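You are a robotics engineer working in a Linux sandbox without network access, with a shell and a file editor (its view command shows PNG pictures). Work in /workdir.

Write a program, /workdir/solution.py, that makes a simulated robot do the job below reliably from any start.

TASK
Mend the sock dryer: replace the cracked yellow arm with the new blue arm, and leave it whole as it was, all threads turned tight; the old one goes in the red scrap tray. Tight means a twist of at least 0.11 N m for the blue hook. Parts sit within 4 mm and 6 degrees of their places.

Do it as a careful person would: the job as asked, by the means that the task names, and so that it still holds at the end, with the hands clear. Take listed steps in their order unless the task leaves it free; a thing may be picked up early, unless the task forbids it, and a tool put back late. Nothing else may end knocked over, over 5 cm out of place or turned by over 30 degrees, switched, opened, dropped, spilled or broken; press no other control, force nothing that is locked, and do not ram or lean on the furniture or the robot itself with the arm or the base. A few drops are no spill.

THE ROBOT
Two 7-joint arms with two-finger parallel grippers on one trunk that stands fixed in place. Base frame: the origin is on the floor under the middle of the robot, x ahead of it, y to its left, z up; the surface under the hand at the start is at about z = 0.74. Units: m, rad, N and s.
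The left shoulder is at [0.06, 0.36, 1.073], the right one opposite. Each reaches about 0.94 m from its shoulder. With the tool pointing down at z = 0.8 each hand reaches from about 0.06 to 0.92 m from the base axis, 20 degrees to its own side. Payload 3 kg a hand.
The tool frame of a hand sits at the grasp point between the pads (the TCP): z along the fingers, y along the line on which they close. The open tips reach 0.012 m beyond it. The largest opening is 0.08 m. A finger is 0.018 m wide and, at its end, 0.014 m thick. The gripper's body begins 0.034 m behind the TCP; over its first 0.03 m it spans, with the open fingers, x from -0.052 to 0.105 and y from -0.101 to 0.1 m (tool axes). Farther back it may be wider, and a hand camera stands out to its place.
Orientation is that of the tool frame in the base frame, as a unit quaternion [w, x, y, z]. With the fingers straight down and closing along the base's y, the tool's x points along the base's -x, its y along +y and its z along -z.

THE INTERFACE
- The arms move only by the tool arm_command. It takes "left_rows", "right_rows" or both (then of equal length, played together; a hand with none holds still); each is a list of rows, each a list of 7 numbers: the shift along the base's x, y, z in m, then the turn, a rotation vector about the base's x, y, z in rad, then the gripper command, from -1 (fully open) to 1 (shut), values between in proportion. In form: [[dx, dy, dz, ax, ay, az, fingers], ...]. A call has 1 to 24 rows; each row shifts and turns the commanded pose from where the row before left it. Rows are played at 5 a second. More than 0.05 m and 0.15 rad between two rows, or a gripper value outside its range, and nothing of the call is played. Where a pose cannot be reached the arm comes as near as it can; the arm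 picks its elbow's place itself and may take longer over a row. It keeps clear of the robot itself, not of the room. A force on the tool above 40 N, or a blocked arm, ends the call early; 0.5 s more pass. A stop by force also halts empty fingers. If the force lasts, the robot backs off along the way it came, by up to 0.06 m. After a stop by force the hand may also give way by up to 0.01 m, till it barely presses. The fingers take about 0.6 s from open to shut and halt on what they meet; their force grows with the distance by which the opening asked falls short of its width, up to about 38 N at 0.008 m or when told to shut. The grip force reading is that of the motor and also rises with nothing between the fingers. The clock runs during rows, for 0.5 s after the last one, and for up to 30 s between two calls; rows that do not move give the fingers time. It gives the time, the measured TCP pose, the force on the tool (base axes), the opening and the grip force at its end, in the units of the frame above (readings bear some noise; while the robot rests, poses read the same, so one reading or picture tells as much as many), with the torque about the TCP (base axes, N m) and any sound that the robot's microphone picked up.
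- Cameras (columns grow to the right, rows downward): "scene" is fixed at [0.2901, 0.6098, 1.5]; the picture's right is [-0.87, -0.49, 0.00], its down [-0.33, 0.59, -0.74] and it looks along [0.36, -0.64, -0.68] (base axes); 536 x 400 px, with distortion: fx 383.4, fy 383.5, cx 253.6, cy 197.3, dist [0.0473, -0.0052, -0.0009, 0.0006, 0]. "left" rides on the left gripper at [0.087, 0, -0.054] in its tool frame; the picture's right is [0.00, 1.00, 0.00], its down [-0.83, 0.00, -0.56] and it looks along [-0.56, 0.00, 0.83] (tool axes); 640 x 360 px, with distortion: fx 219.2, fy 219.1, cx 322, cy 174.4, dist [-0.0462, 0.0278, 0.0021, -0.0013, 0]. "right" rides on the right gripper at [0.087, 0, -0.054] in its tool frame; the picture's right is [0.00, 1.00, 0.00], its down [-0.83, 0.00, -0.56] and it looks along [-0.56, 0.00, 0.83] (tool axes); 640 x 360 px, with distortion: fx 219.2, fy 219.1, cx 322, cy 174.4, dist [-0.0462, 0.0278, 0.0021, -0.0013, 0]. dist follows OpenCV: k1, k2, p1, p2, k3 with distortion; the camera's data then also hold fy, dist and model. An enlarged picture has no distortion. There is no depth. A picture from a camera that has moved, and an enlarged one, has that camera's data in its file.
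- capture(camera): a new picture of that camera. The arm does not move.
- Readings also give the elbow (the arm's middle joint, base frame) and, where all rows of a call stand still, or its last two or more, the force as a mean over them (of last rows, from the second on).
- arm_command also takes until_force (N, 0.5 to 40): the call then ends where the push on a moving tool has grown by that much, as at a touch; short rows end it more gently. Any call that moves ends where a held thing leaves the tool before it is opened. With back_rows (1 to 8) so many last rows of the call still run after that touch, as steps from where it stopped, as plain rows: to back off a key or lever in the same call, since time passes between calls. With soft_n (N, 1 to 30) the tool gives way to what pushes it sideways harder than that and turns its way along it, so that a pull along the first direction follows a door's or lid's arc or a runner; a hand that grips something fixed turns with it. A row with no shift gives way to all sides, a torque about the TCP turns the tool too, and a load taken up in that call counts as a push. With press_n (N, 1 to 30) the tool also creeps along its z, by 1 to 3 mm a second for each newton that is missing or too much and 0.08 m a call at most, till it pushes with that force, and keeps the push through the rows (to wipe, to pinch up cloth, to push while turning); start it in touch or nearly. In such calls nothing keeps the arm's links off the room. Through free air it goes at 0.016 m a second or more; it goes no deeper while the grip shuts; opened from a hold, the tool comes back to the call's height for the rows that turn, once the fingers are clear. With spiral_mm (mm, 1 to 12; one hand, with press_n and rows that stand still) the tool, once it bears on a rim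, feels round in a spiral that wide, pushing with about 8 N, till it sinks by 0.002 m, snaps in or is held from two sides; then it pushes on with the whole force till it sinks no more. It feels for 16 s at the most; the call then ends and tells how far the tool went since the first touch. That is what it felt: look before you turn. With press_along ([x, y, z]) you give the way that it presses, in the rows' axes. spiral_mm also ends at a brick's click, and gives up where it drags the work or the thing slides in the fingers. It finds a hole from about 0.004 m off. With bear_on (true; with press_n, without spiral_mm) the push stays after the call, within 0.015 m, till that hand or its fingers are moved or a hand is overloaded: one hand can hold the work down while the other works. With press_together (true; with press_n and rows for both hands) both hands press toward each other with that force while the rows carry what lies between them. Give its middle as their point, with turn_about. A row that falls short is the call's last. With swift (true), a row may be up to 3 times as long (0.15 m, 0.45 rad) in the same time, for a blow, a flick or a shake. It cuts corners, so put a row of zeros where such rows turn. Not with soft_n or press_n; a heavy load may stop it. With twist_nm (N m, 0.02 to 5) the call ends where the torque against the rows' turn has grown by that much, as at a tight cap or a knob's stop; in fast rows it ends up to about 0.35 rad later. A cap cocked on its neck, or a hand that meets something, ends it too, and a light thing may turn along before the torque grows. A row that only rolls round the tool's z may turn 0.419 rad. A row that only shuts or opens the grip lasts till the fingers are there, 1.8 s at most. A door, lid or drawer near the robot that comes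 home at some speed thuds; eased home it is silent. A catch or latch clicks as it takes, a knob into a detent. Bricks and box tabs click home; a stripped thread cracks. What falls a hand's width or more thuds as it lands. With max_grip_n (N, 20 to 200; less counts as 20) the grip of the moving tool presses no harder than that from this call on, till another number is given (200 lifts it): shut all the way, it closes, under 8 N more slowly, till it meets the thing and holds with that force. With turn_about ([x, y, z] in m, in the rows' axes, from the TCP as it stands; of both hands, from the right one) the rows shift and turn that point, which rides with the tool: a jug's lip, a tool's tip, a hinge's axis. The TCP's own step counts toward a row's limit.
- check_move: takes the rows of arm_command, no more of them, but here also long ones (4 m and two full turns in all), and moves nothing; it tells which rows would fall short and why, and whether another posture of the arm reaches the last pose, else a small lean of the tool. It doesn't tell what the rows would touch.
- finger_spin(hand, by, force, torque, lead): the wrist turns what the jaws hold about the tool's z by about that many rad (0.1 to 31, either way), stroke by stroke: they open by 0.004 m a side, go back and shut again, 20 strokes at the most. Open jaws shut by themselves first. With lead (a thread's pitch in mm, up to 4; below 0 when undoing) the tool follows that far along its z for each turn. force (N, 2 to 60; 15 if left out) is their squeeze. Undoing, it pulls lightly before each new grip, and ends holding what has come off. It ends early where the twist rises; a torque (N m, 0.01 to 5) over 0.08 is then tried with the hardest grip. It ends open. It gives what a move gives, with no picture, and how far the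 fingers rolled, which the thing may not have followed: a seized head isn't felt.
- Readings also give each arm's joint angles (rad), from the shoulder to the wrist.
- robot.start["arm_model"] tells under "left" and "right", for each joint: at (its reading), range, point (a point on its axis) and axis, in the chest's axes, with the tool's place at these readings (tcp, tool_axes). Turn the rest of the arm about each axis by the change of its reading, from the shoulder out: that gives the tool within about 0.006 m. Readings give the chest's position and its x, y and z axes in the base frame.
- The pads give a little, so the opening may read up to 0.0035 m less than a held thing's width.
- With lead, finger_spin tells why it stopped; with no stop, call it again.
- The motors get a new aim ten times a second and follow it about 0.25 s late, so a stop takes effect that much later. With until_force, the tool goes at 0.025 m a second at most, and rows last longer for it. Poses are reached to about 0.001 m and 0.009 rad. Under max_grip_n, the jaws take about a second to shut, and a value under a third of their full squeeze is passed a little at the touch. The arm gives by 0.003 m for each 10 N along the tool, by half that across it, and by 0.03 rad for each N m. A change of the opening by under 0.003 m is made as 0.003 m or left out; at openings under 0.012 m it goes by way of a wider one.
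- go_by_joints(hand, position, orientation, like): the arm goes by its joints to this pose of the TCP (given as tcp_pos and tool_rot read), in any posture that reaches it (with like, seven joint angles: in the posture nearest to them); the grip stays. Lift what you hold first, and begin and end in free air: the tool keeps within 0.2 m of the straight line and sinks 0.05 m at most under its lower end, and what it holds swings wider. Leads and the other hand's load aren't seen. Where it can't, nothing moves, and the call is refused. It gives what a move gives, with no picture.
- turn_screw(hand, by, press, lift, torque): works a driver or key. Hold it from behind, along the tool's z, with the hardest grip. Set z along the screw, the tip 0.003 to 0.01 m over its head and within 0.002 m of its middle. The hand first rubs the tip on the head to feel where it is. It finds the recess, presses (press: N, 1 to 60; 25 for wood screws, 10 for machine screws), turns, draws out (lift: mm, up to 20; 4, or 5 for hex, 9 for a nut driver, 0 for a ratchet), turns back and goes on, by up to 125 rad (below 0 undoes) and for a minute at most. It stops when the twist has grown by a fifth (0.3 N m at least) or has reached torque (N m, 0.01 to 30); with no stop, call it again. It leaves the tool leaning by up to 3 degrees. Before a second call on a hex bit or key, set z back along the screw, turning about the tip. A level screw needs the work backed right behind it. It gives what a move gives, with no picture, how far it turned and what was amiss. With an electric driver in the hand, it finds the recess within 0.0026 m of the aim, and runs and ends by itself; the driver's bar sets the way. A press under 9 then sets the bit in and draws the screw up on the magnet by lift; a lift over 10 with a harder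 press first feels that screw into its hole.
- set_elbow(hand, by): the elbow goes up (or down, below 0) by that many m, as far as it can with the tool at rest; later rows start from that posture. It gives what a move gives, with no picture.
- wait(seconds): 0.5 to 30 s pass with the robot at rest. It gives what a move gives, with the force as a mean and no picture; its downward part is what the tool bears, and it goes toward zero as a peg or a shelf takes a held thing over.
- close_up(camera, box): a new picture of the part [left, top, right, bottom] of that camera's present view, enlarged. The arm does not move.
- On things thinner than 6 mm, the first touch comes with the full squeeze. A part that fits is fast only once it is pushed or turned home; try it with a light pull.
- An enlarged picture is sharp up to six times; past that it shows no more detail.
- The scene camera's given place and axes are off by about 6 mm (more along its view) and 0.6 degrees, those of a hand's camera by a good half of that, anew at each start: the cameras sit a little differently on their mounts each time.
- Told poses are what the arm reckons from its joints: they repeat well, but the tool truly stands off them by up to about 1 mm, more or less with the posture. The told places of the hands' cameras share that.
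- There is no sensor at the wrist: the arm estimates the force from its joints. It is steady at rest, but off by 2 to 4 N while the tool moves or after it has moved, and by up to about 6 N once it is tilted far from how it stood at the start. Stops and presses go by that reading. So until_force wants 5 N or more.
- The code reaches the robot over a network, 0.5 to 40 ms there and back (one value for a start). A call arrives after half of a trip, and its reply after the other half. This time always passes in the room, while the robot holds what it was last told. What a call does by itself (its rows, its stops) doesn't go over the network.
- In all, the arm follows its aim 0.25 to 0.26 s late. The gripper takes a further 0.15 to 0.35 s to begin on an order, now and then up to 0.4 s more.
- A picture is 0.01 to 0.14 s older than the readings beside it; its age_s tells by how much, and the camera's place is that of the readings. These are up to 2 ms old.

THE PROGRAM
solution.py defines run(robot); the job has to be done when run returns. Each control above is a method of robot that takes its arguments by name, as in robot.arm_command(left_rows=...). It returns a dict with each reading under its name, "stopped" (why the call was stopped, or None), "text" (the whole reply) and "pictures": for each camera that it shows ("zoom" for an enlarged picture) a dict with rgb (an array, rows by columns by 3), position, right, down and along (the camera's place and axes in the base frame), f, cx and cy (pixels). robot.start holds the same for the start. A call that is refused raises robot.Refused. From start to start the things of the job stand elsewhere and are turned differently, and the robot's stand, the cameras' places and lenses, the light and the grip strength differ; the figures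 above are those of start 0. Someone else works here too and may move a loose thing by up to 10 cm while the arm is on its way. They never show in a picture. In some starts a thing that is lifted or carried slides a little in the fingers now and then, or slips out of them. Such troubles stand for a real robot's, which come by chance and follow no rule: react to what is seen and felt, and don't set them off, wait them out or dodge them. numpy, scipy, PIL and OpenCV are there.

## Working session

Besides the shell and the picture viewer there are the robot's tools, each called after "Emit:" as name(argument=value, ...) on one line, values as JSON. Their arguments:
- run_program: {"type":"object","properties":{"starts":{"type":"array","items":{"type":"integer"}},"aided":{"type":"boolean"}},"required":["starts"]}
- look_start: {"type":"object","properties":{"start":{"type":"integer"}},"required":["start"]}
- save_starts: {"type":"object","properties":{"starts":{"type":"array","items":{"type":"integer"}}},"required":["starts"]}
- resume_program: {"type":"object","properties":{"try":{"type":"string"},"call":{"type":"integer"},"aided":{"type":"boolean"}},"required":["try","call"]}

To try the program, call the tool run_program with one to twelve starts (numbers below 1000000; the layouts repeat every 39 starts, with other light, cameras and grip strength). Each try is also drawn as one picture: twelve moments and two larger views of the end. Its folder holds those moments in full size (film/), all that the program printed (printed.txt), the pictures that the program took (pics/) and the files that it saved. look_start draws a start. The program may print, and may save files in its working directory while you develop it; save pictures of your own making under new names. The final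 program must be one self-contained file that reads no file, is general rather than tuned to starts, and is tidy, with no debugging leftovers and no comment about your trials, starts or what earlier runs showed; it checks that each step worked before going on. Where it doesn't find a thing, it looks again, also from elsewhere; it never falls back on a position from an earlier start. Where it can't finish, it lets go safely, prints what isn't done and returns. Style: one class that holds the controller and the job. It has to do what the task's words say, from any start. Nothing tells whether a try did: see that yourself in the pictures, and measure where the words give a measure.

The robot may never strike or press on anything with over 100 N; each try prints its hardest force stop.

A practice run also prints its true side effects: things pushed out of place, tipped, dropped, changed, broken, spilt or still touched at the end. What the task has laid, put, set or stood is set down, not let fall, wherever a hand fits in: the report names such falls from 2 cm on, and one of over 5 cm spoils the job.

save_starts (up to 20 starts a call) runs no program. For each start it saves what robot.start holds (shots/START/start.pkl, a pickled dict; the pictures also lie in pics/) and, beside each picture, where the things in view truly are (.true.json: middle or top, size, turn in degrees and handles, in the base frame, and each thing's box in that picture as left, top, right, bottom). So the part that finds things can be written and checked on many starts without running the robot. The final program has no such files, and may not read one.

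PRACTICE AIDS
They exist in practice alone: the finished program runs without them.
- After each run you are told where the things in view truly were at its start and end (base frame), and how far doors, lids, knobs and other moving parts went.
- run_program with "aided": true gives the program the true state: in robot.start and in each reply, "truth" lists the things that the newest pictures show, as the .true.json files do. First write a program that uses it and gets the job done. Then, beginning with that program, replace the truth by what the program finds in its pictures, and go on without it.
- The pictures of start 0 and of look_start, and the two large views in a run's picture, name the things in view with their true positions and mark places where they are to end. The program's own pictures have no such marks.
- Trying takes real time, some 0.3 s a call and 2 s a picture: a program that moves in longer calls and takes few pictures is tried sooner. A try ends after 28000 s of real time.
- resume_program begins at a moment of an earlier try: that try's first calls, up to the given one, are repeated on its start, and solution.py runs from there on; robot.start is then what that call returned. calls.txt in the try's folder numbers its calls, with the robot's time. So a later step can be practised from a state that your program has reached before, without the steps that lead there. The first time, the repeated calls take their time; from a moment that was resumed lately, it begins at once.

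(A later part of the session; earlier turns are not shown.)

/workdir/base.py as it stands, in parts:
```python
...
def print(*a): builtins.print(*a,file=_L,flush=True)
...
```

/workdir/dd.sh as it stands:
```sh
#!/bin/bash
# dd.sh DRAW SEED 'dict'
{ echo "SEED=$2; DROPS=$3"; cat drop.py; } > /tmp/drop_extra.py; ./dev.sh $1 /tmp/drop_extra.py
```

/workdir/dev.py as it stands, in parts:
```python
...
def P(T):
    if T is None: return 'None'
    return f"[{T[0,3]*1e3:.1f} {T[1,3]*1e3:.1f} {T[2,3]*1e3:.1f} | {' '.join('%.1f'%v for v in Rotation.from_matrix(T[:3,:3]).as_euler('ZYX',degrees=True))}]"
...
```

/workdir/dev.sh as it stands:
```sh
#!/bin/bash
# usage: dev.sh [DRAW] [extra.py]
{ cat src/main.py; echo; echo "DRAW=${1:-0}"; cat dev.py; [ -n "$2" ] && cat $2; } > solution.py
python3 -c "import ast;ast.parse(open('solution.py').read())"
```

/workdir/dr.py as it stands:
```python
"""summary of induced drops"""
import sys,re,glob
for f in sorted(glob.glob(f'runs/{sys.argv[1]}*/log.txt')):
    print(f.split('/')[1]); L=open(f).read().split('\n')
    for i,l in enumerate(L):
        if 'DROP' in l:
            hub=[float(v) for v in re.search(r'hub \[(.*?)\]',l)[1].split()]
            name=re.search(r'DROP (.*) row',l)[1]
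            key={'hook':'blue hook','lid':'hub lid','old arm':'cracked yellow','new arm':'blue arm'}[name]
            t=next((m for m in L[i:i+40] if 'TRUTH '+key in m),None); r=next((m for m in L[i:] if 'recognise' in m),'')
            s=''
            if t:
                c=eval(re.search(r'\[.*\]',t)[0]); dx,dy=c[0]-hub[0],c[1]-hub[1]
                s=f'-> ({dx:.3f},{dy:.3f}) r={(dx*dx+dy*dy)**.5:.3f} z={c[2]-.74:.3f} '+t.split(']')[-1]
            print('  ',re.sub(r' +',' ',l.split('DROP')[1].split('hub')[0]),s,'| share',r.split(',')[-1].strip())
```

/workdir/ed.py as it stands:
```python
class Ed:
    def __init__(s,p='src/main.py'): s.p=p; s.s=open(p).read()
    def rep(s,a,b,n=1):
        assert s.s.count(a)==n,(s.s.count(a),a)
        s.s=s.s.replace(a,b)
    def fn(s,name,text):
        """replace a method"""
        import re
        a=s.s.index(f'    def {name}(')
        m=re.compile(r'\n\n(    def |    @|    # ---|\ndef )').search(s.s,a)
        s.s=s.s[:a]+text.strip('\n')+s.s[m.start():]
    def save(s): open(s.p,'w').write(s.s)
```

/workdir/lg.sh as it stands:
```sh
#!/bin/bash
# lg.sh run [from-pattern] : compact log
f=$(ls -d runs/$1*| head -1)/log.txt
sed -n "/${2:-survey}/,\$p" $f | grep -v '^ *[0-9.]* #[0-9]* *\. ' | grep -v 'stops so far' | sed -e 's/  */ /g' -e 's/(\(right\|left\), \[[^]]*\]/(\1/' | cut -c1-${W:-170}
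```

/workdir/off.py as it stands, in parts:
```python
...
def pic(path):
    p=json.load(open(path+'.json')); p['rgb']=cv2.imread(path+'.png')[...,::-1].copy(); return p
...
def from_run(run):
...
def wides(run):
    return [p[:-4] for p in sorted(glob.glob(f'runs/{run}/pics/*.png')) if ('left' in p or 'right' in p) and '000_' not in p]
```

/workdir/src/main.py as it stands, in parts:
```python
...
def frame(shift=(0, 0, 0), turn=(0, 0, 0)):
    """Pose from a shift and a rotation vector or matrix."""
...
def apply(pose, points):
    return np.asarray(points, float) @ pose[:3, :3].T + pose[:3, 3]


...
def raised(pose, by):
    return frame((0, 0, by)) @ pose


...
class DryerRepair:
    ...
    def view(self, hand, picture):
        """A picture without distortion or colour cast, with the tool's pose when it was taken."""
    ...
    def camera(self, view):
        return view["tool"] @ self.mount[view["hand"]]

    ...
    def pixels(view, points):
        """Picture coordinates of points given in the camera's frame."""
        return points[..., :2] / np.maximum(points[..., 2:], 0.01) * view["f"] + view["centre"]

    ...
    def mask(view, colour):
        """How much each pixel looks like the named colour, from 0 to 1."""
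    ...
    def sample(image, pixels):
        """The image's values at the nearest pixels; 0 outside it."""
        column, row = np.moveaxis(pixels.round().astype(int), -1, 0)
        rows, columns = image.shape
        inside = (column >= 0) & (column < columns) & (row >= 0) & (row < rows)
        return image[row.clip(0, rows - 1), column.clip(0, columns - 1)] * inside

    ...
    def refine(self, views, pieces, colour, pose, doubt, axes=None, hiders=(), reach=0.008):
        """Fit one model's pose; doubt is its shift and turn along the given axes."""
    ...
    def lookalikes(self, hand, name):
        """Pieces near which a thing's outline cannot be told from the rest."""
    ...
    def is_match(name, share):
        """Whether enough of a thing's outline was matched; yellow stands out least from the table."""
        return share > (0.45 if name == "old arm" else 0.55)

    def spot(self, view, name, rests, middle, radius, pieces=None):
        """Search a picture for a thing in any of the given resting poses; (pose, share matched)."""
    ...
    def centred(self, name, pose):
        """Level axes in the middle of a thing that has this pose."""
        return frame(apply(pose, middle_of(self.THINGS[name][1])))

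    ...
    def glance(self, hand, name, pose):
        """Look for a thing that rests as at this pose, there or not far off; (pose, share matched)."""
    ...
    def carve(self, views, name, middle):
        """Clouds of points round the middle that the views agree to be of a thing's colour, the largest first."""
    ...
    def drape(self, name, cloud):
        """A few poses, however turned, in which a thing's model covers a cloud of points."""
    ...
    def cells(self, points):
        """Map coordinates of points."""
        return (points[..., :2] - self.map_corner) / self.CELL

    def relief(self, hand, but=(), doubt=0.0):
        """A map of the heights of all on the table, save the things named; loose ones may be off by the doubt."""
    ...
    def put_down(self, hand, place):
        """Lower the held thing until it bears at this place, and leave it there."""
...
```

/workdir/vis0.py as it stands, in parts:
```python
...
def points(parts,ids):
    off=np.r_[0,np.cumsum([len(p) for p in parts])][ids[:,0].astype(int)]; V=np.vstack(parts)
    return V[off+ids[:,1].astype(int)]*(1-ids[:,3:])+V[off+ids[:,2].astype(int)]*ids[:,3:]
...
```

Emit:
run_program(starts=[0,15,21,27], aided=true)

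```text
start 0: the program ran to its end; ended at 352 s after 210 calls; force stops 0; side effects: none; picture: runs/034_start0/film.png
truly, at the start (base frame, m): blue arm middle [0.68, -0.145, 0.785], turned -90.0 degrees; blue arm middle [0.762, -0.097, 0.785], turned -30.0 degrees; blue arm middle [0.762, -0.003, 0.785], turned 30.0 degrees; blue arm middle [0.68, 0.044, 0.785], turned 90.0 degrees; blue arm middle [0.673, -0.38, 0.797], turned 0.0 degrees; blue arm middle [0.598, -0.097, 0.785], turned -150.0 degrees; hub lid middle [0.68, -0.05, 0.83], turned -90.0 degrees; blue hook middle [0.68, -0.05, 0.882], turned -90.0 degrees; cracked yellow arm middle [0.598, -0.003, 0.785], turned 150.0 degrees; scrap tray top [0.68, 0.29, 0.744], turned -90.0 degrees; red scrap tray middle [0.68, 0.29, 0.755], turned -90.0 degrees
truly, at the end (base frame, m): blue arm middle [0.68, -0.145, 0.784], turned -90.0 degrees; blue arm middle [0.762, -0.097, 0.784], turned -30.0 degrees; blue arm middle [0.762, -0.003, 0.784], turned 30.0 degrees; blue arm middle [0.68, 0.044, 0.784], turned 90.0 degrees; blue arm middle [0.598, -0.003, 0.785], turned 150.0 degrees; blue arm middle [0.598, -0.097, 0.784], turned -150.0 degrees; hub lid middle [0.602, -0.154, 0.749], turned -102.0 degrees; blue hook middle [0.643, -0.2, 0.75], turned -57.0 degrees; cracked yellow arm middle [0.672, 0.259, 0.749], turned 177.0 degrees; scrap tray top [0.68, 0.29, 0.744], turned -90.0 degrees
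Trouble: the hook slipped out of the right hand.
Trouble: the lid slipped out of the right hand.
Giving up: neither hand can get at the lid. Not done: put the lid back, screw the hook tight.

start 15: the program ran to its end; ended at 536 s after 353 calls; force stops 0; side effects: none; picture: runs/034_start15/film.png
truly, at the start (base frame, m): blue arm middle [0.68, -0.245, 0.785], turned -90.0 degrees; blue arm middle [0.762, -0.197, 0.785], turned -30.0 degrees; blue arm middle [0.762, -0.103, 0.785], turned 30.0 degrees; blue arm middle [0.68, -0.056, 0.785], turned 90.0 degrees; blue arm middle [0.673, -0.48, 0.797], turned 0.0 degrees; blue arm middle [0.598, -0.197, 0.785], turned -150.0 degrees; hub lid middle [0.68, -0.15, 0.83], turned -90.0 degrees; blue hook middle [0.68, -0.15, 0.882], turned -90.0 degrees; cracked yellow arm middle [0.598, -0.103, 0.785], turned 150.0 degrees; scrap tray top [0.68, 0.19, 0.744], turned -90.0 degrees
truly, at the end (base frame, m): blue arm middle [0.68, -0.245, 0.784], turned -90.0 degrees; blue arm middle [0.762, -0.197, 0.784], turned -30.0 degrees; blue arm middle [0.762, -0.103, 0.784], turned 30.0 degrees; blue arm middle [0.68, -0.056, 0.784], turned 90.0 degrees; blue arm middle [0.598, -0.103, 0.785], turned 150.0 degrees; blue arm middle [0.598, -0.197, 0.784], turned -150.0 degrees; hub lid middle [0.519, -0.362, 0.749], turned -30.0 degrees; blue hook middle [0.627, -0.218, 0.783], turned -67.0 degrees; cracked yellow arm middle [0.674, 0.159, 0.749], turned 173.0 degrees; scrap tray top [0.68, 0.19, 0.744], turned -90.0 degrees
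Trouble: the hook slipped out of the right hand.
Trouble: the lid slipped out of the right hand.
Trouble: the fingers missed the lid.
Trouble: the fingers missed the lid.
Trouble: the fingers missed the lid.
Trouble: the fingers missed the lid.
Trouble: the fingers missed the lid.
Trouble: the fingers missed the lid.
Trouble: the fingers missed the lid.
Giving up: too much went wrong with the lid. Not done: put the lid back, screw the hook tight.

start 21: the program ran to its end; ended at 354 s after 216 calls; force stops 0; side effects: none; picture: runs/034_start21/film.png
truly, at the start (base frame, m): blue arm middle [0.68, -0.145, 0.785], turned -90.0 degrees; blue arm middle [0.762, -0.097, 0.785], turned -30.0 degrees; blue arm middle [0.762, -0.003, 0.785], turned 30.0 degrees; blue arm middle [0.68, 0.044, 0.785], turned 90.0 degrees; blue arm middle [0.673, -0.38, 0.797], turned 0.0 degrees; blue arm middle [0.598, -0.097, 0.785], turned -150.0 degrees; hub lid middle [0.68, -0.05, 0.83], turned -90.0 degrees; blue hook middle [0.68, -0.05, 0.882], turned -90.0 degrees; cracked yellow arm middle [0.598, -0.003, 0.785], turned 150.0 degrees; scrap tray top [0.68, 0.29, 0.744], turned -90.0 degrees; red scrap tray middle [0.68, 0.29, 0.755], turned -90.0 degrees
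truly, at the end (base frame, m): blue arm middle [0.68, -0.145, 0.784], turned -90.0 degrees; blue arm middle [0.762, -0.097, 0.784], turned -30.0 degrees; blue arm middle [0.762, -0.003, 0.784], turned 30.0 degrees; blue arm middle [0.68, 0.044, 0.784], turned 90.0 degrees; blue arm middle [0.598, -0.003, 0.785], turned 150.0 degrees; blue arm middle [0.598, -0.097, 0.784], turned -150.0 degrees; hub lid middle [0.581, 0.063, 0.749], turned -109.0 degrees; blue hook middle [0.614, -0.192, 0.75], turned 109.0 degrees; cracked yellow arm middle [0.674, 0.256, 0.749], turned 177.0 degrees; scrap tray top [0.68, 0.29, 0.744], turned -90.0 degrees
Trouble: the hook slipped out of the right hand.
Trouble: the lid slipped out of the right hand.
Giving up: neither hand can get at the lid. Not done: put the lid back, screw the hook tight.

start 27: the program ran to its end; ended at 608 s after 389 calls; force stops 0; side effects: none; picture: runs/034_start27/film.png
truly, at the start (base frame, m): blue arm middle [0.68, -0.245, 0.785], turned -90.0 degrees; blue arm middle [0.762, -0.197, 0.785], turned -30.0 degrees; blue arm middle [0.762, -0.103, 0.785], turned 30.0 degrees; blue arm middle [0.68, -0.056, 0.785], turned 90.0 degrees; blue arm middle [0.673, -0.48, 0.797], turned 0.0 degrees; blue arm middle [0.598, -0.197, 0.785], turned -150.0 degrees; hub lid middle [0.68, -0.15, 0.83], turned -90.0 degrees; blue hook middle [0.68, -0.15, 0.882], turned -90.0 degrees; cracked yellow arm middle [0.598, -0.103, 0.785], turned 150.0 degrees; scrap tray top [0.68, 0.19, 0.744], turned -90.0 degrees; red scrap tray middle [0.68, 0.19, 0.755], turned -90.0 degrees
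truly, at the end (base frame, m): blue arm middle [0.68, -0.245, 0.785], turned -90.0 degrees; blue arm middle [0.762, -0.197, 0.785], turned -30.0 degrees; blue arm middle [0.762, -0.103, 0.785], turned 30.0 degrees; blue arm middle [0.68, -0.056, 0.785], turned 90.0 degrees; blue arm middle [0.598, -0.102, 0.785], turned 150.0 degrees; blue arm middle [0.598, -0.197, 0.785], turned -150.0 degrees; hub lid middle [0.681, -0.15, 0.83], turned -84.0 degrees; blue hook middle [0.68, -0.15, 0.882], turned -90.0 degrees; cracked yellow arm middle [0.677, 0.158, 0.749], turned 179.0 degrees; scrap tray top [0.68, 0.19, 0.744], turned -90.0 degrees
Trouble: the hook slipped out of the right hand.
Trouble: the lid slipped out of the right hand.
The dryer is mended and the old arm is in the tray.
```

```bash
cd /workdir && python dr.py 034 | cut -c1-150; W=180 ./lg.sh 034_start15 "fit_lid" | grep -v "blue arm\|cracked" | head -26; echo; W=200 ./lg.sh 034_start27 "fit_lid" | grep -v "blue arm\|cracked\|settle\|STOP\|turn_hook\|regrip\|twist" | head -40
```

```text
034_start0
    hook row 13/23 at [-102.6 -145.1 81.9 | 92.8 0.0 0.3]  -> (-0.027,-0.137) r=0.140 z=0.010  -87.0 99 | share 0.6781)
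    lid row 10/22 at [-83.9 -119.6 105.7 | 150.0 0.0 -0.1]  -> (-0.078,-0.104) r=0.130 z=0.009  -102.0 0 | share 0.9060)
034_start15
    hook row 7/22 at [-63.4 -80.5 105.8 | 105.1 0.2 0.0]  -> (-0.053,-0.067) r=0.085 z=0.043  -67.0 0 | share 0.8509)
    lid row 5/22 at [-43.8 -63.7 121.7 | 132.6 0.0 -0.2]  -> (-0.030,-0.044) r=0.053 z=0.091  -101.0 2 | share 0.2162)
034_start21
    hook row 4/23 at [-36.0 -46.8 111.6 | 138.2 -0.1 -0.0]  -> (-0.066,-0.142) r=0.157 z=0.010  109.0 99 | share 0.8052)
    lid row 12/20 at [-113.9 130.0 106.3 | 127.9 0.2 -0.0]  -> (-0.099,0.113) r=0.150 z=0.009  -109.0 0 | share 0.8260)
034_start27
    hook row 9/22 at [-77.1 -103.9 105.9 | 91.8 0.2 -0.1]  -> (-0.066,-0.089) r=0.111 z=0.043  -80.0 0 | share 0.8930)
    lid row 5/22 at [-44.8 -65.0 121.2 | 132.6 0.1 0.2]  -> (-0.031,-0.047) r=0.056 z=0.089  -101.0 3 | share 0.8739)
 397.2 #248 > fit_lid(lid)
 397.2 #248 > fetch(lid, f, right)
 397.2 #248 < choose_grip() = (right, ([-8.8 -21.2 1.0 | -112.5 28.6 0.0], 0.0740)) 
 397.2 #248 > pick_up(right, lid, ([-8.8 -21.2 1.0 | -112.5 28.6 0.0], 0.0740))
 403.1 #252 < examine() = ([519.0 -362.4 745.5 | 113.8 0.2 -179.5], 1.0000) 
 407.4 #258 < settle(right) = None tcp [513.7 -369.1 770.6 | 46.3 29.0 0.3] F[0.9, -0.8, -1.5] M[-0.03, 0.02, -0.05] op 0.0799
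 407.4 #259 STOP stopped in row 8 (right hand): the force on the tool changed by as much as was asked; the 
 409.6 #260 STOP stopped in row 3 (right hand): the force on the tool changed by as much as was asked; the 
 410.8 #260 < feel(right) = 0.0117 tcp [506.5 -374.6 755.0 | 46.7 29.0 0.0] F[0.4, -1.2, -0.3] M[0.19, 0.01, -0.1] op 0.0799
 412.3 #261 ! pick_up RuntimeError('the fingers missed the lid')
 412.3 #261 ! fetch RuntimeError('the fingers missed the lid')
 412.3 #261 ! fit_lid RuntimeError('the fingers missed the lid')
 412.3 #261 > locate(right, lid)
 417.2 #264 < glance() = ([517.1 -362.9 755.8 | 113.9 -0.2 179.9], 0.5588) 
 417.2 #264 < is_fitted() = False 
 417.2 #264 > fit_lid(lid)
 417.2 #264 > fetch(lid, f, right)
 417.2 #264 < choose_grip() = (right, ([-8.8 -21.2 1.0 | -112.5 28.6 0.0], 0.0740)) 
 417.2 #264 > pick_up(right, lid, ([-8.8 -21.2 1.0 | -112.5 28.6 0.0], 0.0740))
 423.2 #268 < examine() = ([518.8 -362.4 745.2 | 109.2 0.2 -179.5], 1.0000) 
 427.6 #274 < settle(right) = None tcp [511.8 -368.1 770.2 | 42.1 29.2 0.0] F[0.1, 1.2, -0.7] M[-0.1, 0.12, -0.04] op 0.0799
 427.6 #275 STOP stopped in row 8 (right hand): the force on the tool changed by as much as was asked; the 
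 429.6 #276 STOP stopped in row 3 (right hand): the force on the tool changed by as much as was asked; the 
 430.8 #276 < feel(right) = 0.0121 tcp [506.1 -374.2 755.1 | 41.5 29.2 0.1] F[0.6, 0.9, -0.8] M[-0.14, 0.22, 0.0] op 0.0799
 432.3 #277 ! pick_up RuntimeError('the fingers missed the lid')
 432.3 #277 ! fetch RuntimeError('the fingers missed the lid')

 380.4 #239 > fit_lid(lid)
 380.4 #239 > fetch(lid, f, right)
 380.4 #239 < choose_grip() = (right, ([0.0 0.0 19.5 | 67.5 0.0 180.0], 0.0320)) 
 380.4 #239 > pick_up(right, lid, ([0.0 0.0 19.5 | 67.5 0.0 180.0], 0.0320))
 386.1 #243 < examine() = ([526.1 -374.3 739.9 | 150.0 0.0 0.2], 0.9511) 
 389.3 #245 < feel(right) = 0.0004 tcp [525.8 -374.2 759.5 | 37.2 0.1 0.1] F[-1.2, 0.3, 2.0] M[-0.03, -0.16, 0.08] op 0.054
 393.9 #248 < feel(right, 15) = 0.0002 tcp [525.7 -374.1 774.3 | 37.2 0.1 0.1] F[-0.9, 0.6, 0.3] M[-0.08, -0.21, 0.17] op 0.0311
 393.9 #248 < fetch = right 
 393.9 #248 > line_up(right, 0.0430)
 401.4 #252 TRUTH hub lid [0.68, -0.15, 0.89] -83.0 1
 401.4 #252 < examine() = ([679.5 -151.5 880.3 | 150.2 0.3 0.2], 0.8972) 
 401.4 #252 grip change(tool frame) [0.1 -0.0 -0.0 | 0.0 0.1 0.1] now [679.5 -151.5 880.3 | 150.2 0.3 0.2]
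 402.2 #254 TRUTH hub lid [0.68, -0.15, 0.885] -84.0 0
 402.2 #254 < measure_dryer() = [680.3 -150.9 819.9 | 150.0 -0.0 0.0] 
 406.5 #260 > let_down(right)
 410.8 #262 < feel(right, 6) = 0.0037 tcp [680.6 -151.3 840.1 | 37.6 -0.1 0.2] F[-1.1, -0.6, 1.3] M[0.21, -0.09, 0.0] op 0.0311
 413.6 #264 < let_go(right) = None tcp [679.9 -151.7 890.0 | 37.6 -0.1 0.2] F[-1.2, -0.2, -1.0] M[0.14, -0.2, -0.16] op 0.047
 413.6 #264 > locate(right, lid)
 416.2 #267 TRUTH hub lid [0.681, -0.15, 0.83] -83.0 0
 416.2 #267 < glance() = ([680.6 -151.2 820.7 | 150.0 -0.2 0.0], 0.8889) 
 416.2 #268 < examine() = ([680.5 -150.8 821.2 | 150.1 -0.0 0.1], 0.9889) 
 416.2 #268 < is_fitted() = True 
 416.2 #268 > locate(right, hook)
 417.8 #270 < glance() = ([613.5 -241.1 738.2 | 99.5 -0.1 0.0], 0.9194) 
 417.8 #270 < is_fitted() = False 
 417.8 #270 > fit_hook(hook)
 417.8 #270 > fetch(hook, f, right)
 417.8 #270 < choose_grip() = (right, ([11.0 0.0 75.0 | 180.0 0.0 180.0], 0.0080)) 
 417.8 #270 > pick_up(right, hook, ([11.0 0.0 75.0 | 180.0 0.0 180.0], 0.0080))
 423.9 #274 < examine() = ([613.2 -240.9 739.1 | 99.7 0.2 0.0], 0.8750) 
 430.8 #281 < feel(right) = 0.0007 tcp [611.2 -229.6 813.4 | 99.7 -0.1 -0.1] F[-1.3, -0.5, 1.1] M[0.26, -0.03, -0.02] op 0.03
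 436.9 #284 < feel(right, 15) = 0.0002 tcp [611.0 -229.5 858.4 | 99.7 -0.1 -0.1] F[-1.4, -0.4, -0.1] M[0.23, -0.16, 0.0] op 0.0081
 436.9 #284 < fetch = right 
 436.9 #284 > line_up(right, 0.0200)
 442.0 #287 TRUTH blue hook [0.682, -0.151, 0.925] -69.0 2
 442.0 #287 < examine() = ([683.0 -151.9 882.0 | 110.5 -0.2 -1.3], 0.9293) 
 442.0 #287 grip change(tool frame) [1.2 -0.4 -1.0 | -0.2 -0.3 1.5] now [683.0 -151.9 882.0 | 110.5 -0.2 -1.3]
 442.7 #289 TRUTH blue hook [0.68, -0.15, 0.919] -70.0 1
 442.7 #289 < measure_dryer() = [679.9 -150.8 819.9 | 149.9 -0.0 0.0] 
 447.0 #295 > let_down(right)
```

```bash
cd /workdir && W=180 ./lg.sh 034_start21 "fit_lid" | grep -v "blue arm\|cracked" | head -12; W=180 ./lg.sh 034_start0 "fit_lid" | grep -v "blue arm\|cracked" | head -12; grep "old arm" -A3 runs/034_start21/log.txt | grep glance | tail -2;  W=180 ./lg.sh 034_start15 "DROP lid" | grep  "hub lid\|recognise\|glance\|choose\|pick_up\|free_place\|examine" | head -16
```

```text
 351.0 #215 > fit_lid(lid)
 351.0 #215 > fetch(lid, f, right)
 351.0 #215 < choose_grip() = None 
 351.0 #215 > rake_out(lid)
 351.0 #215 < choose_grip() = None 
 351.0 #215 < choose_grip() = None 
 351.0 #215 ! rake_out LookupError('neither hand can get at the lid')
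 351.0 #215 ! fetch LookupError('neither hand can get at the lid')
 351.0 #215 ! fit_lid LookupError('neither hand can get at the lid')
 351.0 #215 > withdraw()
 354.1 #216 cpu 12.612299964
 349.4 #209 > fit_lid(lid)
 349.4 #209 > fetch(lid, f, right)
 349.4 #209 < choose_grip() = None 
 349.4 #209 > rake_out(lid)
 349.4 #209 < choose_grip() = None 
 349.4 #209 < choose_grip() = None 
 349.4 #209 ! rake_out LookupError('neither hand can get at the lid')
 349.4 #209 ! fetch LookupError('neither hand can get at the lid')
 349.4 #209 ! fit_lid LookupError('neither hand can get at the lid')
 349.4 #209 > withdraw()
 352.0 #210 cpu 12.526278105
 240.5 #137    < glance() = ([674.4 284.2 740.0 | 0.1 0.0 0.0], 0.4483) 
 290.2 #171    < glance() = ([751.2 286.3 750.0 | 177.2 -0.0 90.0], 0.7126) 
 220.7 #129 TRUTH hub lid [0.65, -0.195, 0.831] -101.0 2
 225.6 #133 < recognise() = ([928.4 -224.9 738.4 | -0.1 0.0 -0.1], 0.2162) 
 238.1 #140 < recognise() = ([649.4 -196.4 827.9 | -3.2 1.3 179.9], 0.8702) 
 238.1 #140 < choose_grip() = (right, ([-21.2 -8.8 1.0 | -157.5 -28.6 0.0], 0.0740)) 
 238.1 #140 > pick_up(right, lid, ([-21.2 -8.8 1.0 | -157.5 -28.6 0.0], 0.0740))
 245.9 #144 < examine() = ([650.0 -195.0 827.7 | 49.8 1.1 -179.0], 0.7027) 
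 259.2 #154 < free_place() = [518.1 -361.8 739.4 | 120.0 0.0 0.0] 
 264.2 #157 TRUTH hub lid [0.518, -0.362, 0.821] -31.0 2
 264.2 #157 < examine() = ([517.9 -364.7 816.8 | 120.2 1.0 179.2], 0.3073) 
 264.2 #158 < examine() = ([520.0 -375.7 817.6 | 120.2 0.4 -179.8], 0.1951) 
 279.1 #168 TRUTH hub lid [0.519, -0.362, 0.749] -30.0 0
 279.1 #168 < glance() = ([516.8 -362.6 755.9 | 119.7 -0.1 179.9], 0.5429) 
 281.3 #170 < glance() = ([517.1 -364.6 756.0 | 119.7 -0.2 179.9], 0.5714) 
 283.1 #172 < glance() = ([666.8 -142.3 820.8 | 150.3 1.5 -0.0], 0.6892) 
 286.0 #174 < glance() = ([680.9 186.0 741.3 | -0.1 -0.9 0.1], 0.7143) 
 286.0 #174 < choose_grip() = (left, ([114.0 0.0 -7.0 | -0.0 0.0 180.0], 0.0100)) 
```

```bash
cd /workdir && cat > /tmp/a.py <<'E'
from off import *
import os
def lidviews(run):
    """(picture, truth) for pictures that show the lid off the stud and at rest"""
    out=[]
    for f in sorted(glob.glob(f'runs/{run}/pics/*.true.json')):
        if 'scene' in f: continue
        t=json.load(open(f)); t=t if isinstance(t,list) else t['things']
        for x in t:
            if x['name']=='hub lid': out.append((f[:-10],x))
    return out
if __name__=='__main__':
  rows=[]
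  for run in ('032_start15','032_start21','034_start15','034_start21','033_start23'):
    v=lidviews(run); print(run,len(v)); row=[]
    for f,x in v:
        if (x['centre'][2]<.76 or (run in('034_start15','033_start23') and abs(x['centre'][2]-.83)<.003 and x['tilt']>0)) and len(row)<8:
            im=cv2.imread(f+'.png'); l,t,r,b=[int(c) for c in x['box']]
            c=im[max(t-6,0):b+6,max(l-6,0):r+6]
            if c.size: row.append(cv2.putText(cv2.resize(c,(150,150),interpolation=cv2.INTER_CUBIC),f"{x['tilt']}",(2,14),0,.5,(0,0,255),1))
    rows.append(np.hstack(row+[np.zeros((150,150,3),np.uint8)]*(8-len(row))))
  cv2.imwrite('m.png',np.vstack(rows))
E
ls runs/032_start15/pics | head -12; ./py /tmp/a.py
```

```text
000_left.json
000_left.png
000_right.json
000_right.png
000_scene.json
000_scene.png
005_left.json
005_left.png
006_zoom.json
006_zoom.png
009_left.json
009_left.png
032_start15 0
032_start21 0
034_start15 0
034_start21 0
033_start23 0
```

```bash
cd /workdir && cat > /tmp/a.py <<'E'
from off import *
CASES=[('032_start15',(.732,-.234,.749),1),('032_start21',(.573,.088,.749),1),('034_start15',(.65,-.195,.831),0),('034_start15',(.519,-.362,.749),0),('034_start21',(.581,.063,.749),0),('033_start23',(.704,-.112,.83),0)]
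def views(run,c):
    j=from_run(run); out=[]
    for f in sorted(glob.glob(f'runs/{run}/pics/*.png')):
        n=int(f.split('/')[-1][:3])
        if n<140 or 'scene' in f: continue
        p=pic(f[:-4]); 
        hand='left' if 'left' in f else 'right'
        v=j.view(hand,p); q=apply(inv(j.camera(v)),c); u=j.pixels(v,q)
        if q[2]>.08 and q[2]<.4 and 30<u[0]<610 and 30<u[1]<260:
            r=int(.05*v['f']/q[2]); x,y=u.astype(int)
            if j.mask(v,'grey')[max(y-r//2,0):y+r//2,max(x-r//2,0):x+r//2].mean()>.6: out.append((n,v,u,r))
    return j,out
if __name__=='__main__':
  rows=[]
  for run,c,fl in CASES:
    j,vs=views(run,c); row=[]
    for n,v,u,r in vs[:4]+vs[4:][-4:]:
        im=cv2.getRectSubPix(np.clip(v['rgb'],0,255).astype(np.uint8),(2*r,2*r),tuple(float(a) for a in u))[...,::-1]
        row.append(cv2.putText(cv2.resize(im,(150,150),interpolation=cv2.INTER_CUBIC),f"{n}",(2,14),0,.5,(0,0,255),1))
    rows.append(np.hstack(row+[np.zeros((150,150,3),np.uint8)]*(8-len(row))))
  cv2.imwrite('m.png',np.vstack(rows))
E
./py /tmp/a.py
```

```text
(no output)
```

View /workdir/m.png

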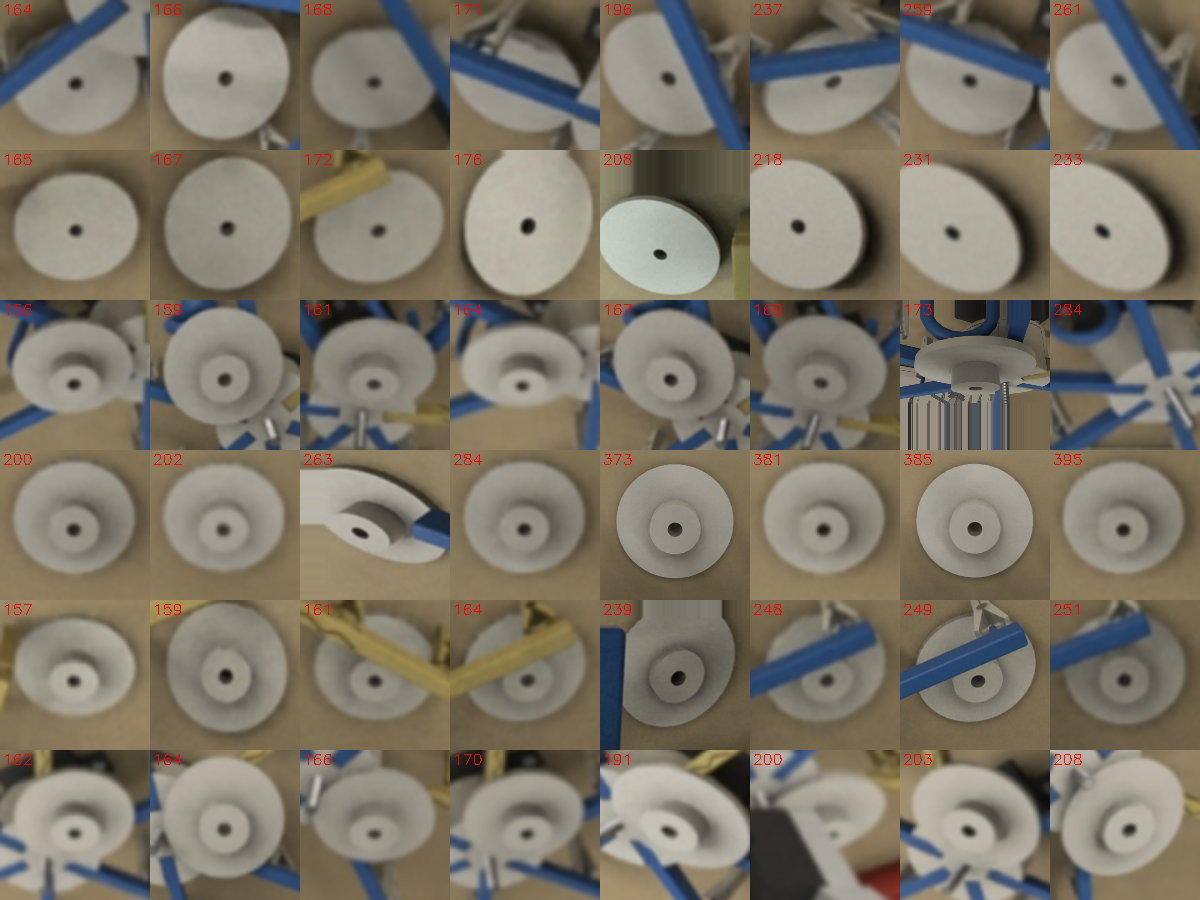

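```bash
cd /workdir && cat > /tmp/e.py <<'E'
from ed import Ed
e=Ed()
e.fn('recognise','''    def upper_side(self, views, pose):
        """The lid's pose, turned over if need be: its outline is alike both ways, the place of its dark hole is not."""
        def light(pose):
            mouth = apply(pose, (0, 0, self.LID_HEIGHT if pose[2, 2] > 0 else 0))
            return sum(self.sample(view["rgb"].max(2), self.pixels(view, apply(inv(self.camera(view)), mouth)))
                       for view in views)

        return min(pose, pose @ frame((0, 0, 0.005), (np.pi, 0, 0)), key=light)

    def recognise(self, views, name, middle):
        """The pose of a thing that may lie in any way, from several views; (pose, share matched)."""
        colour, pieces, _ = self.THINGS[name]
        others, corners = self.lookalikes(views[0]["hand"], name), np.vstack(self.pieces(name))
        rolls = {"lid": (0, np.pi), "hook": (0, 1.74, -1.74)}.get(name, (np.pi / 2, -np.pi / 2))
        rests = [raised(rest, -apply(rest, corners)[:, 2].min())
                 for rest in (frame(turn=(roll, 0, 0)) for roll in rolls)]
        guesses = [(self.spot(view, name, [raised(rest, level)], middle, radius)[0], 0.02, 0.05) for view in views
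                   for rest in rests for level, radius in ((0, 0.3), (0, 0.08), (self.HUB_HEIGHT, 0.08))]
        guesses += [(pose, 0.15, 0) for cloud in self.carve(views, name, middle) for pose in self.drape(name, cloud)]
        found = [(0.0, None, 0.0)]
        for pose, lean, favour in guesses:
            if pose is not None:
                pose, share = self.refine(views, pieces, colour, pose, (0.005, 0.005, 0.005, lean, lean, 0.15),
                                          self.centred(name, pose), others)
                if name == "lid":
                    pose = self.upper_side(views, pose)
                height = apply(pose, corners)[:, 2].min() - self.table
                if height > -0.008:
                    found.append((share + favour - 0.1 * (height > 0.008), pose, share))
        return max(found, key=lambda item: item[0])[1:]
''')
e.rep('''    def locate(self, hand, name):''','''    def grounded(self, hand, name, pose):
        """The pose, put right down on the table or the tray's floor if it is nearly there."""
        corners = apply(pose, np.vstack(self.pieces(name)))
        floor = self.sample(self.relief(hand, [name]), self.cells(corners))
        gap = (corners[:, 2] - np.where(floor < self.table + 0.008, floor, self.table)).min()
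        return raised(pose, -gap) if abs(gap) < 0.0045 else pose

    def locate(self, hand, name):''')
e.rep('''                self.pose[name] = pose
                self.lost.discard(name)''','''                self.pose[name] = self.grounded(hand, name, pose)
                self.lost.discard(name)''')
e.rep('''            before = self.pose["tray"]
            self.pose["tray"], share = self.glance(hand, "tray", before)
            if not self.is_match("tray", share):
                self.pose["tray"] = before
                self.locate(hand, "tray")
            elif norm(self.pose["tray"][:2, 3] - before[:2, 3]) < 0.008:
                return self.put_down(hand, place)
''','''            before = self.pose["tray"]
            seen, share = self.glance(hand, "tray", before)
            if not self.is_match("tray", share):
                self.locate(hand, "tray")
                continue
            self.pose["tray"] = self.grounded(hand, "tray", seen)
            if norm(seen[:2, 3] - before[:2, 3]) < 0.008:
                return self.put_down(hand, place)
''')
e.rep('''        return (points[:, 2] > self.sample(relief, self.cells(points))).all()''','''        return (points[:, 2] > self.sample(relief, self.cells(points)) - 0.0005).all()''')
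e.save()
E
./py /tmp/e.py; cat > /tmp/b.py <<'E'
import sys; sys.path.insert(0,'/tmp')
from a import *
import time
for run,c,fl in CASES:
    j,vs=views(run,c); j.pose.pop('hook'); j.pose.pop('lid')
    vs=[v for n,v,u,r in vs if v['f']<250][:3]
    t=time.process_time(); p,s=j.recognise(vs,'lid',np.array(c)+(.02,-.03,0)); print(run,c,fl,P(p),round(s,2),round(time.process_time()-t))
E
./py /tmp/b.py
```

```text
032_start15 (0.732, -0.234, 0.749) 1 [732.5 -234.4 757.9 | -0.2 0.1 179.5] 0.93 5
032_start21 (0.573, 0.088, 0.749) 1 [572.9 88.7 757.6 | 1.3 0.8 179.8] 0.93 6
034_start15 (0.65, -0.195, 0.831) 0 [650.0 -196.2 822.3 | 0.6 1.0 -0.2] 0.89 5
034_start15 (0.519, -0.362, 0.749) 0 [519.6 -362.6 739.4 | 2.1 1.4 -0.3] 0.92 5
034_start21 (0.581, 0.063, 0.749) 0 [579.8 63.4 740.2 | 1.0 0.5 -0.5] 0.83 5
033_start23 (0.704, -0.112, 0.83) 0 [704.6 -112.5 820.9 | 0.7 -0.0 -0.4] 0.89 6
```

```bash
cd /workdir && ./dd.sh 0 100 '{0:1,1:1}'
```

```text
(no output)
```

Emit:
run_program(starts=[0,15,21], aided=true)

```text
start 0: the program ran to its end; ended at 558 s after 335 calls; force stops 0; side effects: dryer hook is still touched; picture: runs/035_start0/film.png
truly, at the start (base frame, m): blue arm middle [0.68, -0.145, 0.785], turned -90.0 degrees; blue arm middle [0.762, -0.097, 0.785], turned -30.0 degrees; blue arm middle [0.762, -0.003, 0.785], turned 30.0 degrees; blue arm middle [0.68, 0.044, 0.785], turned 90.0 degrees; blue arm middle [0.673, -0.38, 0.797], turned 0.0 degrees; blue arm middle [0.598, -0.097, 0.785], turned -150.0 degrees; hub lid middle [0.68, -0.05, 0.83], turned -90.0 degrees; blue hook middle [0.68, -0.05, 0.882], turned -90.0 degrees; cracked yellow arm middle [0.598, -0.003, 0.785], turned 150.0 degrees; scrap tray top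 [0.68, 0.29, 0.744], turned -90.0 degrees; red scrap tray middle [0.68, 0.29, 0.755], turned -90.0 degrees
truly, at the end (base frame, m): blue arm middle [0.68, -0.145, 0.784], turned -90.0 degrees; blue arm middle [0.762, -0.097, 0.784], turned -30.0 degrees; blue arm middle [0.762, -0.003, 0.784], turned 30.0 degrees; blue arm middle [0.68, 0.044, 0.784], turned 90.0 degrees; blue arm middle [0.598, -0.003, 0.785], turned 150.0 degrees; blue arm middle [0.598, -0.096, 0.785], turned -151.0 degrees; hub lid middle [0.584, -0.16, 0.749], turned 82.0 degrees; blue hook middle [0.611, 0.119, 1.039], turned -149.0 degrees; cracked yellow arm middle [0.674, 0.258, 0.749], turned -179.0 degrees; scrap tray top [0.68, 0.29, 0.744], turned -90.0 degrees; red scrap tray middle [0.68, 0.29, 0.755], turned -90.0 degrees
Trouble: the hook slipped out of the right hand.
Trouble: the lid slipped out of the right hand.
Trouble: the hook is not where it was.
Trouble: there is no free place on the table.
Trouble: there is no free place on the table.
Trouble: there is no free place on the table.
Trouble: there is no free place on the table.
Trouble: there is no free place on the table.
Trouble: there is no free place on the table.
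Trouble: there is no free place on the table.
Trouble: too much went wrong with the hook.
Trouble: the fingers missed the lid.
Giving up: 'hook'. Not done: put the lid back, screw the hook tight.
The left hand could not be taken clear: there is no free place on the table.

start 15: the program ran to its end; ended at 473 s after 302 calls; force stops 0; side effects: none; picture: runs/035_start15/film.png
truly, at the start (base frame, m): blue arm middle [0.68, -0.245, 0.785], turned -90.0 degrees; blue arm middle [0.762, -0.197, 0.785], turned -30.0 degrees; blue arm middle [0.762, -0.103, 0.785], turned 30.0 degrees; blue arm middle [0.68, -0.056, 0.785], turned 90.0 degrees; blue arm middle [0.673, -0.48, 0.797], turned 0.0 degrees; blue arm middle [0.598, -0.197, 0.785], turned -150.0 degrees; hub lid middle [0.68, -0.15, 0.83], turned -90.0 degrees; blue hook middle [0.68, -0.15, 0.882], turned -90.0 degrees; cracked yellow arm middle [0.598, -0.103, 0.785], turned 150.0 degrees; scrap tray top [0.68, 0.19, 0.744], turned -90.0 degrees
truly, at the end (base frame, m): blue arm middle [0.68, -0.245, 0.784], turned -90.0 degrees; blue arm middle [0.762, -0.197, 0.784], turned -30.0 degrees; blue arm middle [0.762, -0.103, 0.784], turned 30.0 degrees; blue arm middle [0.68, -0.056, 0.784], turned 90.0 degrees; blue arm middle [0.598, -0.103, 0.785], turned 150.0 degrees; blue arm middle [0.598, -0.197, 0.784], turned -150.0 degrees; hub lid middle [0.532, -0.348, 0.749], turned -59.0 degrees; blue hook middle [0.621, -0.226, 0.783], turned -72.0 degrees; cracked yellow arm middle [0.677, 0.165, 0.749], turned 173.0 degrees; scrap tray top [0.68, 0.19, 0.744], turned -90.0 degrees
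Trouble: the hook slipped out of the right hand.
Trouble: the lid slipped out of the right hand.
Trouble: the lid is not where it was.
Trouble: the lid is not where it was.
Trouble: the lid is not where it was.
Trouble: the lid is not where it was.
Trouble: the lid is not where it was.
Trouble: the lid is not where it was.
Trouble: the lid is not where it was.
Giving up: too much went wrong with the lid. Not done: put the lid back, screw the hook tight.

start 21: the program ran to its end; ended at 941 s after 584 calls; force stops 0; side effects: none; picture: runs/035_start21/film.png
truly, at the start (base frame, m): blue arm middle [0.68, -0.145, 0.785], turned -90.0 degrees; blue arm middle [0.762, -0.097, 0.785], turned -30.0 degrees; blue arm middle [0.762, -0.003, 0.785], turned 30.0 degrees; blue arm middle [0.68, 0.044, 0.785], turned 90.0 degrees; blue arm middle [0.673, -0.38, 0.797], turned 0.0 degrees; blue arm middle [0.598, -0.097, 0.785], turned -150.0 degrees; hub lid middle [0.68, -0.05, 0.83], turned -90.0 degrees; blue hook middle [0.68, -0.05, 0.882], turned -90.0 degrees; cracked yellow arm middle [0.598, -0.003, 0.785], turned 150.0 degrees; scrap tray top [0.68, 0.29, 0.744], turned -90.0 degrees; red scrap tray middle [0.68, 0.29, 0.755], turned -90.0 degrees
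truly, at the end (base frame, m): blue arm middle [0.68, -0.145, 0.784], turned -90.0 degrees; blue arm middle [0.762, -0.097, 0.784], turned -30.0 degrees; blue arm middle [0.762, -0.003, 0.784], turned 30.0 degrees; blue arm middle [0.68, 0.044, 0.784], turned 90.0 degrees; blue arm middle [0.598, -0.003, 0.785], turned 150.0 degrees; blue arm middle [0.598, -0.097, 0.784], turned -150.0 degrees; hub lid middle [0.68, -0.05, 0.83], turned -124.0 degrees; blue hook middle [0.589, -0.135, 0.75], turned -46.0 degrees; cracked yellow arm middle [0.604, -0.165, 0.786], turned -61.0 degrees; scrap tray top [0.683, 0.292, 0.744], turned -90.0 degrees
Trouble: the hook slipped out of the right hand.
Trouble: the lid slipped out of the right hand.
solution.py:1792: UserWarning: Gimbal lock detected. Setting third angle to zero since it is not possible to uniquely determine all angles.
  if isinstance(x, (tuple, list)): return '(' + ', '.join(F(v) for v in x) + ')' if len(x) < 7 else f'list{len(x)}'
Trouble: the old arm is not where it was.
Trouble: there is no free place on the table.
Trouble: there is no free place on the table.
Trouble: there is no free place on the table.
Trouble: there is no free place on the table.
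Trouble: there is no free place on the table.
Trouble: there is no free place on the table.
Trouble: there is no free place on the table.
Trouble: too much went wrong with the old arm.
Trouble: the fingers missed the lid.
Trouble: the lid slipped out of the right hand.
Giving up: 'old arm'. Not done: screw the hook tight.
```

```bash
cd /workdir
W=170 ./lg.sh 035_start0 "rake_out" | grep -v "blue arm\|settle\|STOP" | head -64
```

```text
 344.3 #204 > rake_out(lid)
 344.3 #204 < choose_grip() = (right, ([-11.0 0.0 75.0 | 180.0 0.0 180.0], 0.0080)) 
 344.3 #204 < choose_grip() = (left, ([110.0 7.0 -6.0 | 0.0 0.0 90.0], 0.0120)) 
 344.3 #204 < plan_stroke() = ([633.1 -110.7 744.9 | 30.0 0.0 0.0], [546.1 -197.6 744.9 | 30.0 0.0 0.0], [526.3 -248.7 759.1 | 113.0 0.3 -179.3]) 
 344.3 #204 > locate(right, hook)
 347.5 #206 < glance() = ([630.6 -236.6 740.9 | 85.8 -0.0 -0.2], 0.5082) 
 349.9 #208 < glance() = ([625.6 -229.4 740.9 | 47.0 0.0 -0.3], 0.2857) 
 352.9 #210 < glance() = ([626.4 -234.5 740.9 | 150.2 0.0 -0.3], 0.3182) 
 352.9 #210 > hunt(right, hook, [ 0.5871 -0.1832 0.783 ])
 360.5 #217 < recognise() = ([613.9 -229.0 757.2 | 75.2 -0.8 99.5], 0.7718) 
 360.5 #217 < hunt = ([613.9 -229.0 757.2 | 75.2 -0.8 99.5], 0.7718) 
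 360.5 #217 > fetch(hook, f, right)
 360.5 #217 < choose_grip() = (left, ([0.0 0.0 9.0 | -90.0 55.6 0.0], 0.0300)) 
 369.0 #218 > pick_up(left, hook, ([0.0 0.0 9.0 | -90.0 55.6 0.0], 0.0300))
 376.0 #222 < examine() = ([613.3 -229.0 757.1 | 74.7 -5.6 99.4], 0.8604) 
 384.0 #230 < feel(left) = 0.0028 tcp [621.5 -231.4 758.4 | -18.4 -24.9 6.0] F[-0.4, 1.9, 3.6] M[-0.21, 0.24, -0.16] op 0.0518
 388.8 #233 < feel(left, 15) = 0.0024 tcp [622.1 -231.1 770.4 | -18.4 -24.5 6.5] F[1.4, 0.0, -2.0] M[-0.21, 0.21, -0.15] op 0.0291
 388.8 #233 > hand_over(left, f)
 388.8 #234 < examine() = ([614.6 -228.8 769.9 | 74.3 -5.8 99.7], 0.9895) 
 388.8 #234 grip change(tool frame) [-0.2 0.1 0.7 | -0.1 0.2 0.1] now [614.6 -228.8 769.9 | 74.3 -5.8 99.7]
 398.9 #238 < examine() = ([550.3 59.2 974.5 | -0.0 0.0 66.6], 0.3478) 
 398.9 #239 < examine() = ([550.7 56.3 977.0 | 0.1 0.2 68.2], 0.3667) 
 398.9 #239 grip change(tool frame) [0.0 0.0 -0.0 | 0.0 0.0 -0.0] now [550.1 66.6 965.6 | -0.0 0.1 61.7]
 401.6 #240 > pick_up(right, hook, ([-11.0 0.0 75.0 | 180.0 0.0 180.0], 0.0080))
 404.2 #243 < examine() = ([551.2 66.1 965.4 | -0.8 0.1 61.7], 0.0730) 
 404.2 #243 ! pick_up RuntimeError('the hook is not where it was')
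 404.2 #243 ! hand_over RuntimeError('the hook is not where it was')
 404.2 #243 ! fetch RuntimeError('the hook is not where it was')
 404.2 #243 > take_off(hook)
 404.2 #243 > fetch(hook, f, right)
 407.0 #244 < fetch = left 
 407.0 #244 > put_aside(left, right)
 422.4 #253 ! free_place RuntimeError('there is no free place on the table')
 422.4 #253 ! put_aside RuntimeError('there is no free place on the table')
 422.4 #253 ! take_off RuntimeError('there is no free place on the table')
 422.4 #253 > take_off(hook)
 422.4 #253 > fetch(hook, f, right)
 422.4 #253 < fetch = left 
 422.4 #253 > put_aside(left, right)
 436.7 #262 ! free_place RuntimeError('there is no free place on the table')
 436.7 #262 ! put_aside RuntimeError('there is no free place on the table')
 436.7 #262 ! take_off RuntimeError('there is no free place on the table')
 436.7 #262 > take_off(hook)
 436.7 #262 > fetch(hook, f, right)
 436.7 #262 < fetch = left 
 436.7 #262 > put_aside(left, right)
 451.1 #271 ! free_place RuntimeError('there is no free place on the table')
 451.1 #271 ! put_aside RuntimeError('there is no free place on the table')
 451.1 #271 ! take_off RuntimeError('there is no free place on the table')
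 451.1 #271 > take_off(hook)
 451.1 #271 > fetch(hook, f, right)
 451.1 #271 < fetch = left 
 451.1 #271 > put_aside(left, right)
 465.6 #280 ! free_place RuntimeError('there is no free place on the table')
 465.6 #280 ! put_aside RuntimeError('there is no free place on the table')
 465.6 #280 ! take_off RuntimeError('there is no free place on the table')
 465.6 #280 > take_off(hook)
 465.6 #280 > fetch(hook, f, right)
 465.6 #280 < fetch = left 
 465.6 #280 > put_aside(left, right)
 480.1 #289 ! free_place RuntimeError('there is no free place on the table')
 480.1 #289 ! put_aside RuntimeError('there is no free place on the table')
 480.1 #289 ! take_off RuntimeError('there is no free place on the table')
 480.1 #289 > take_off(hook)
```

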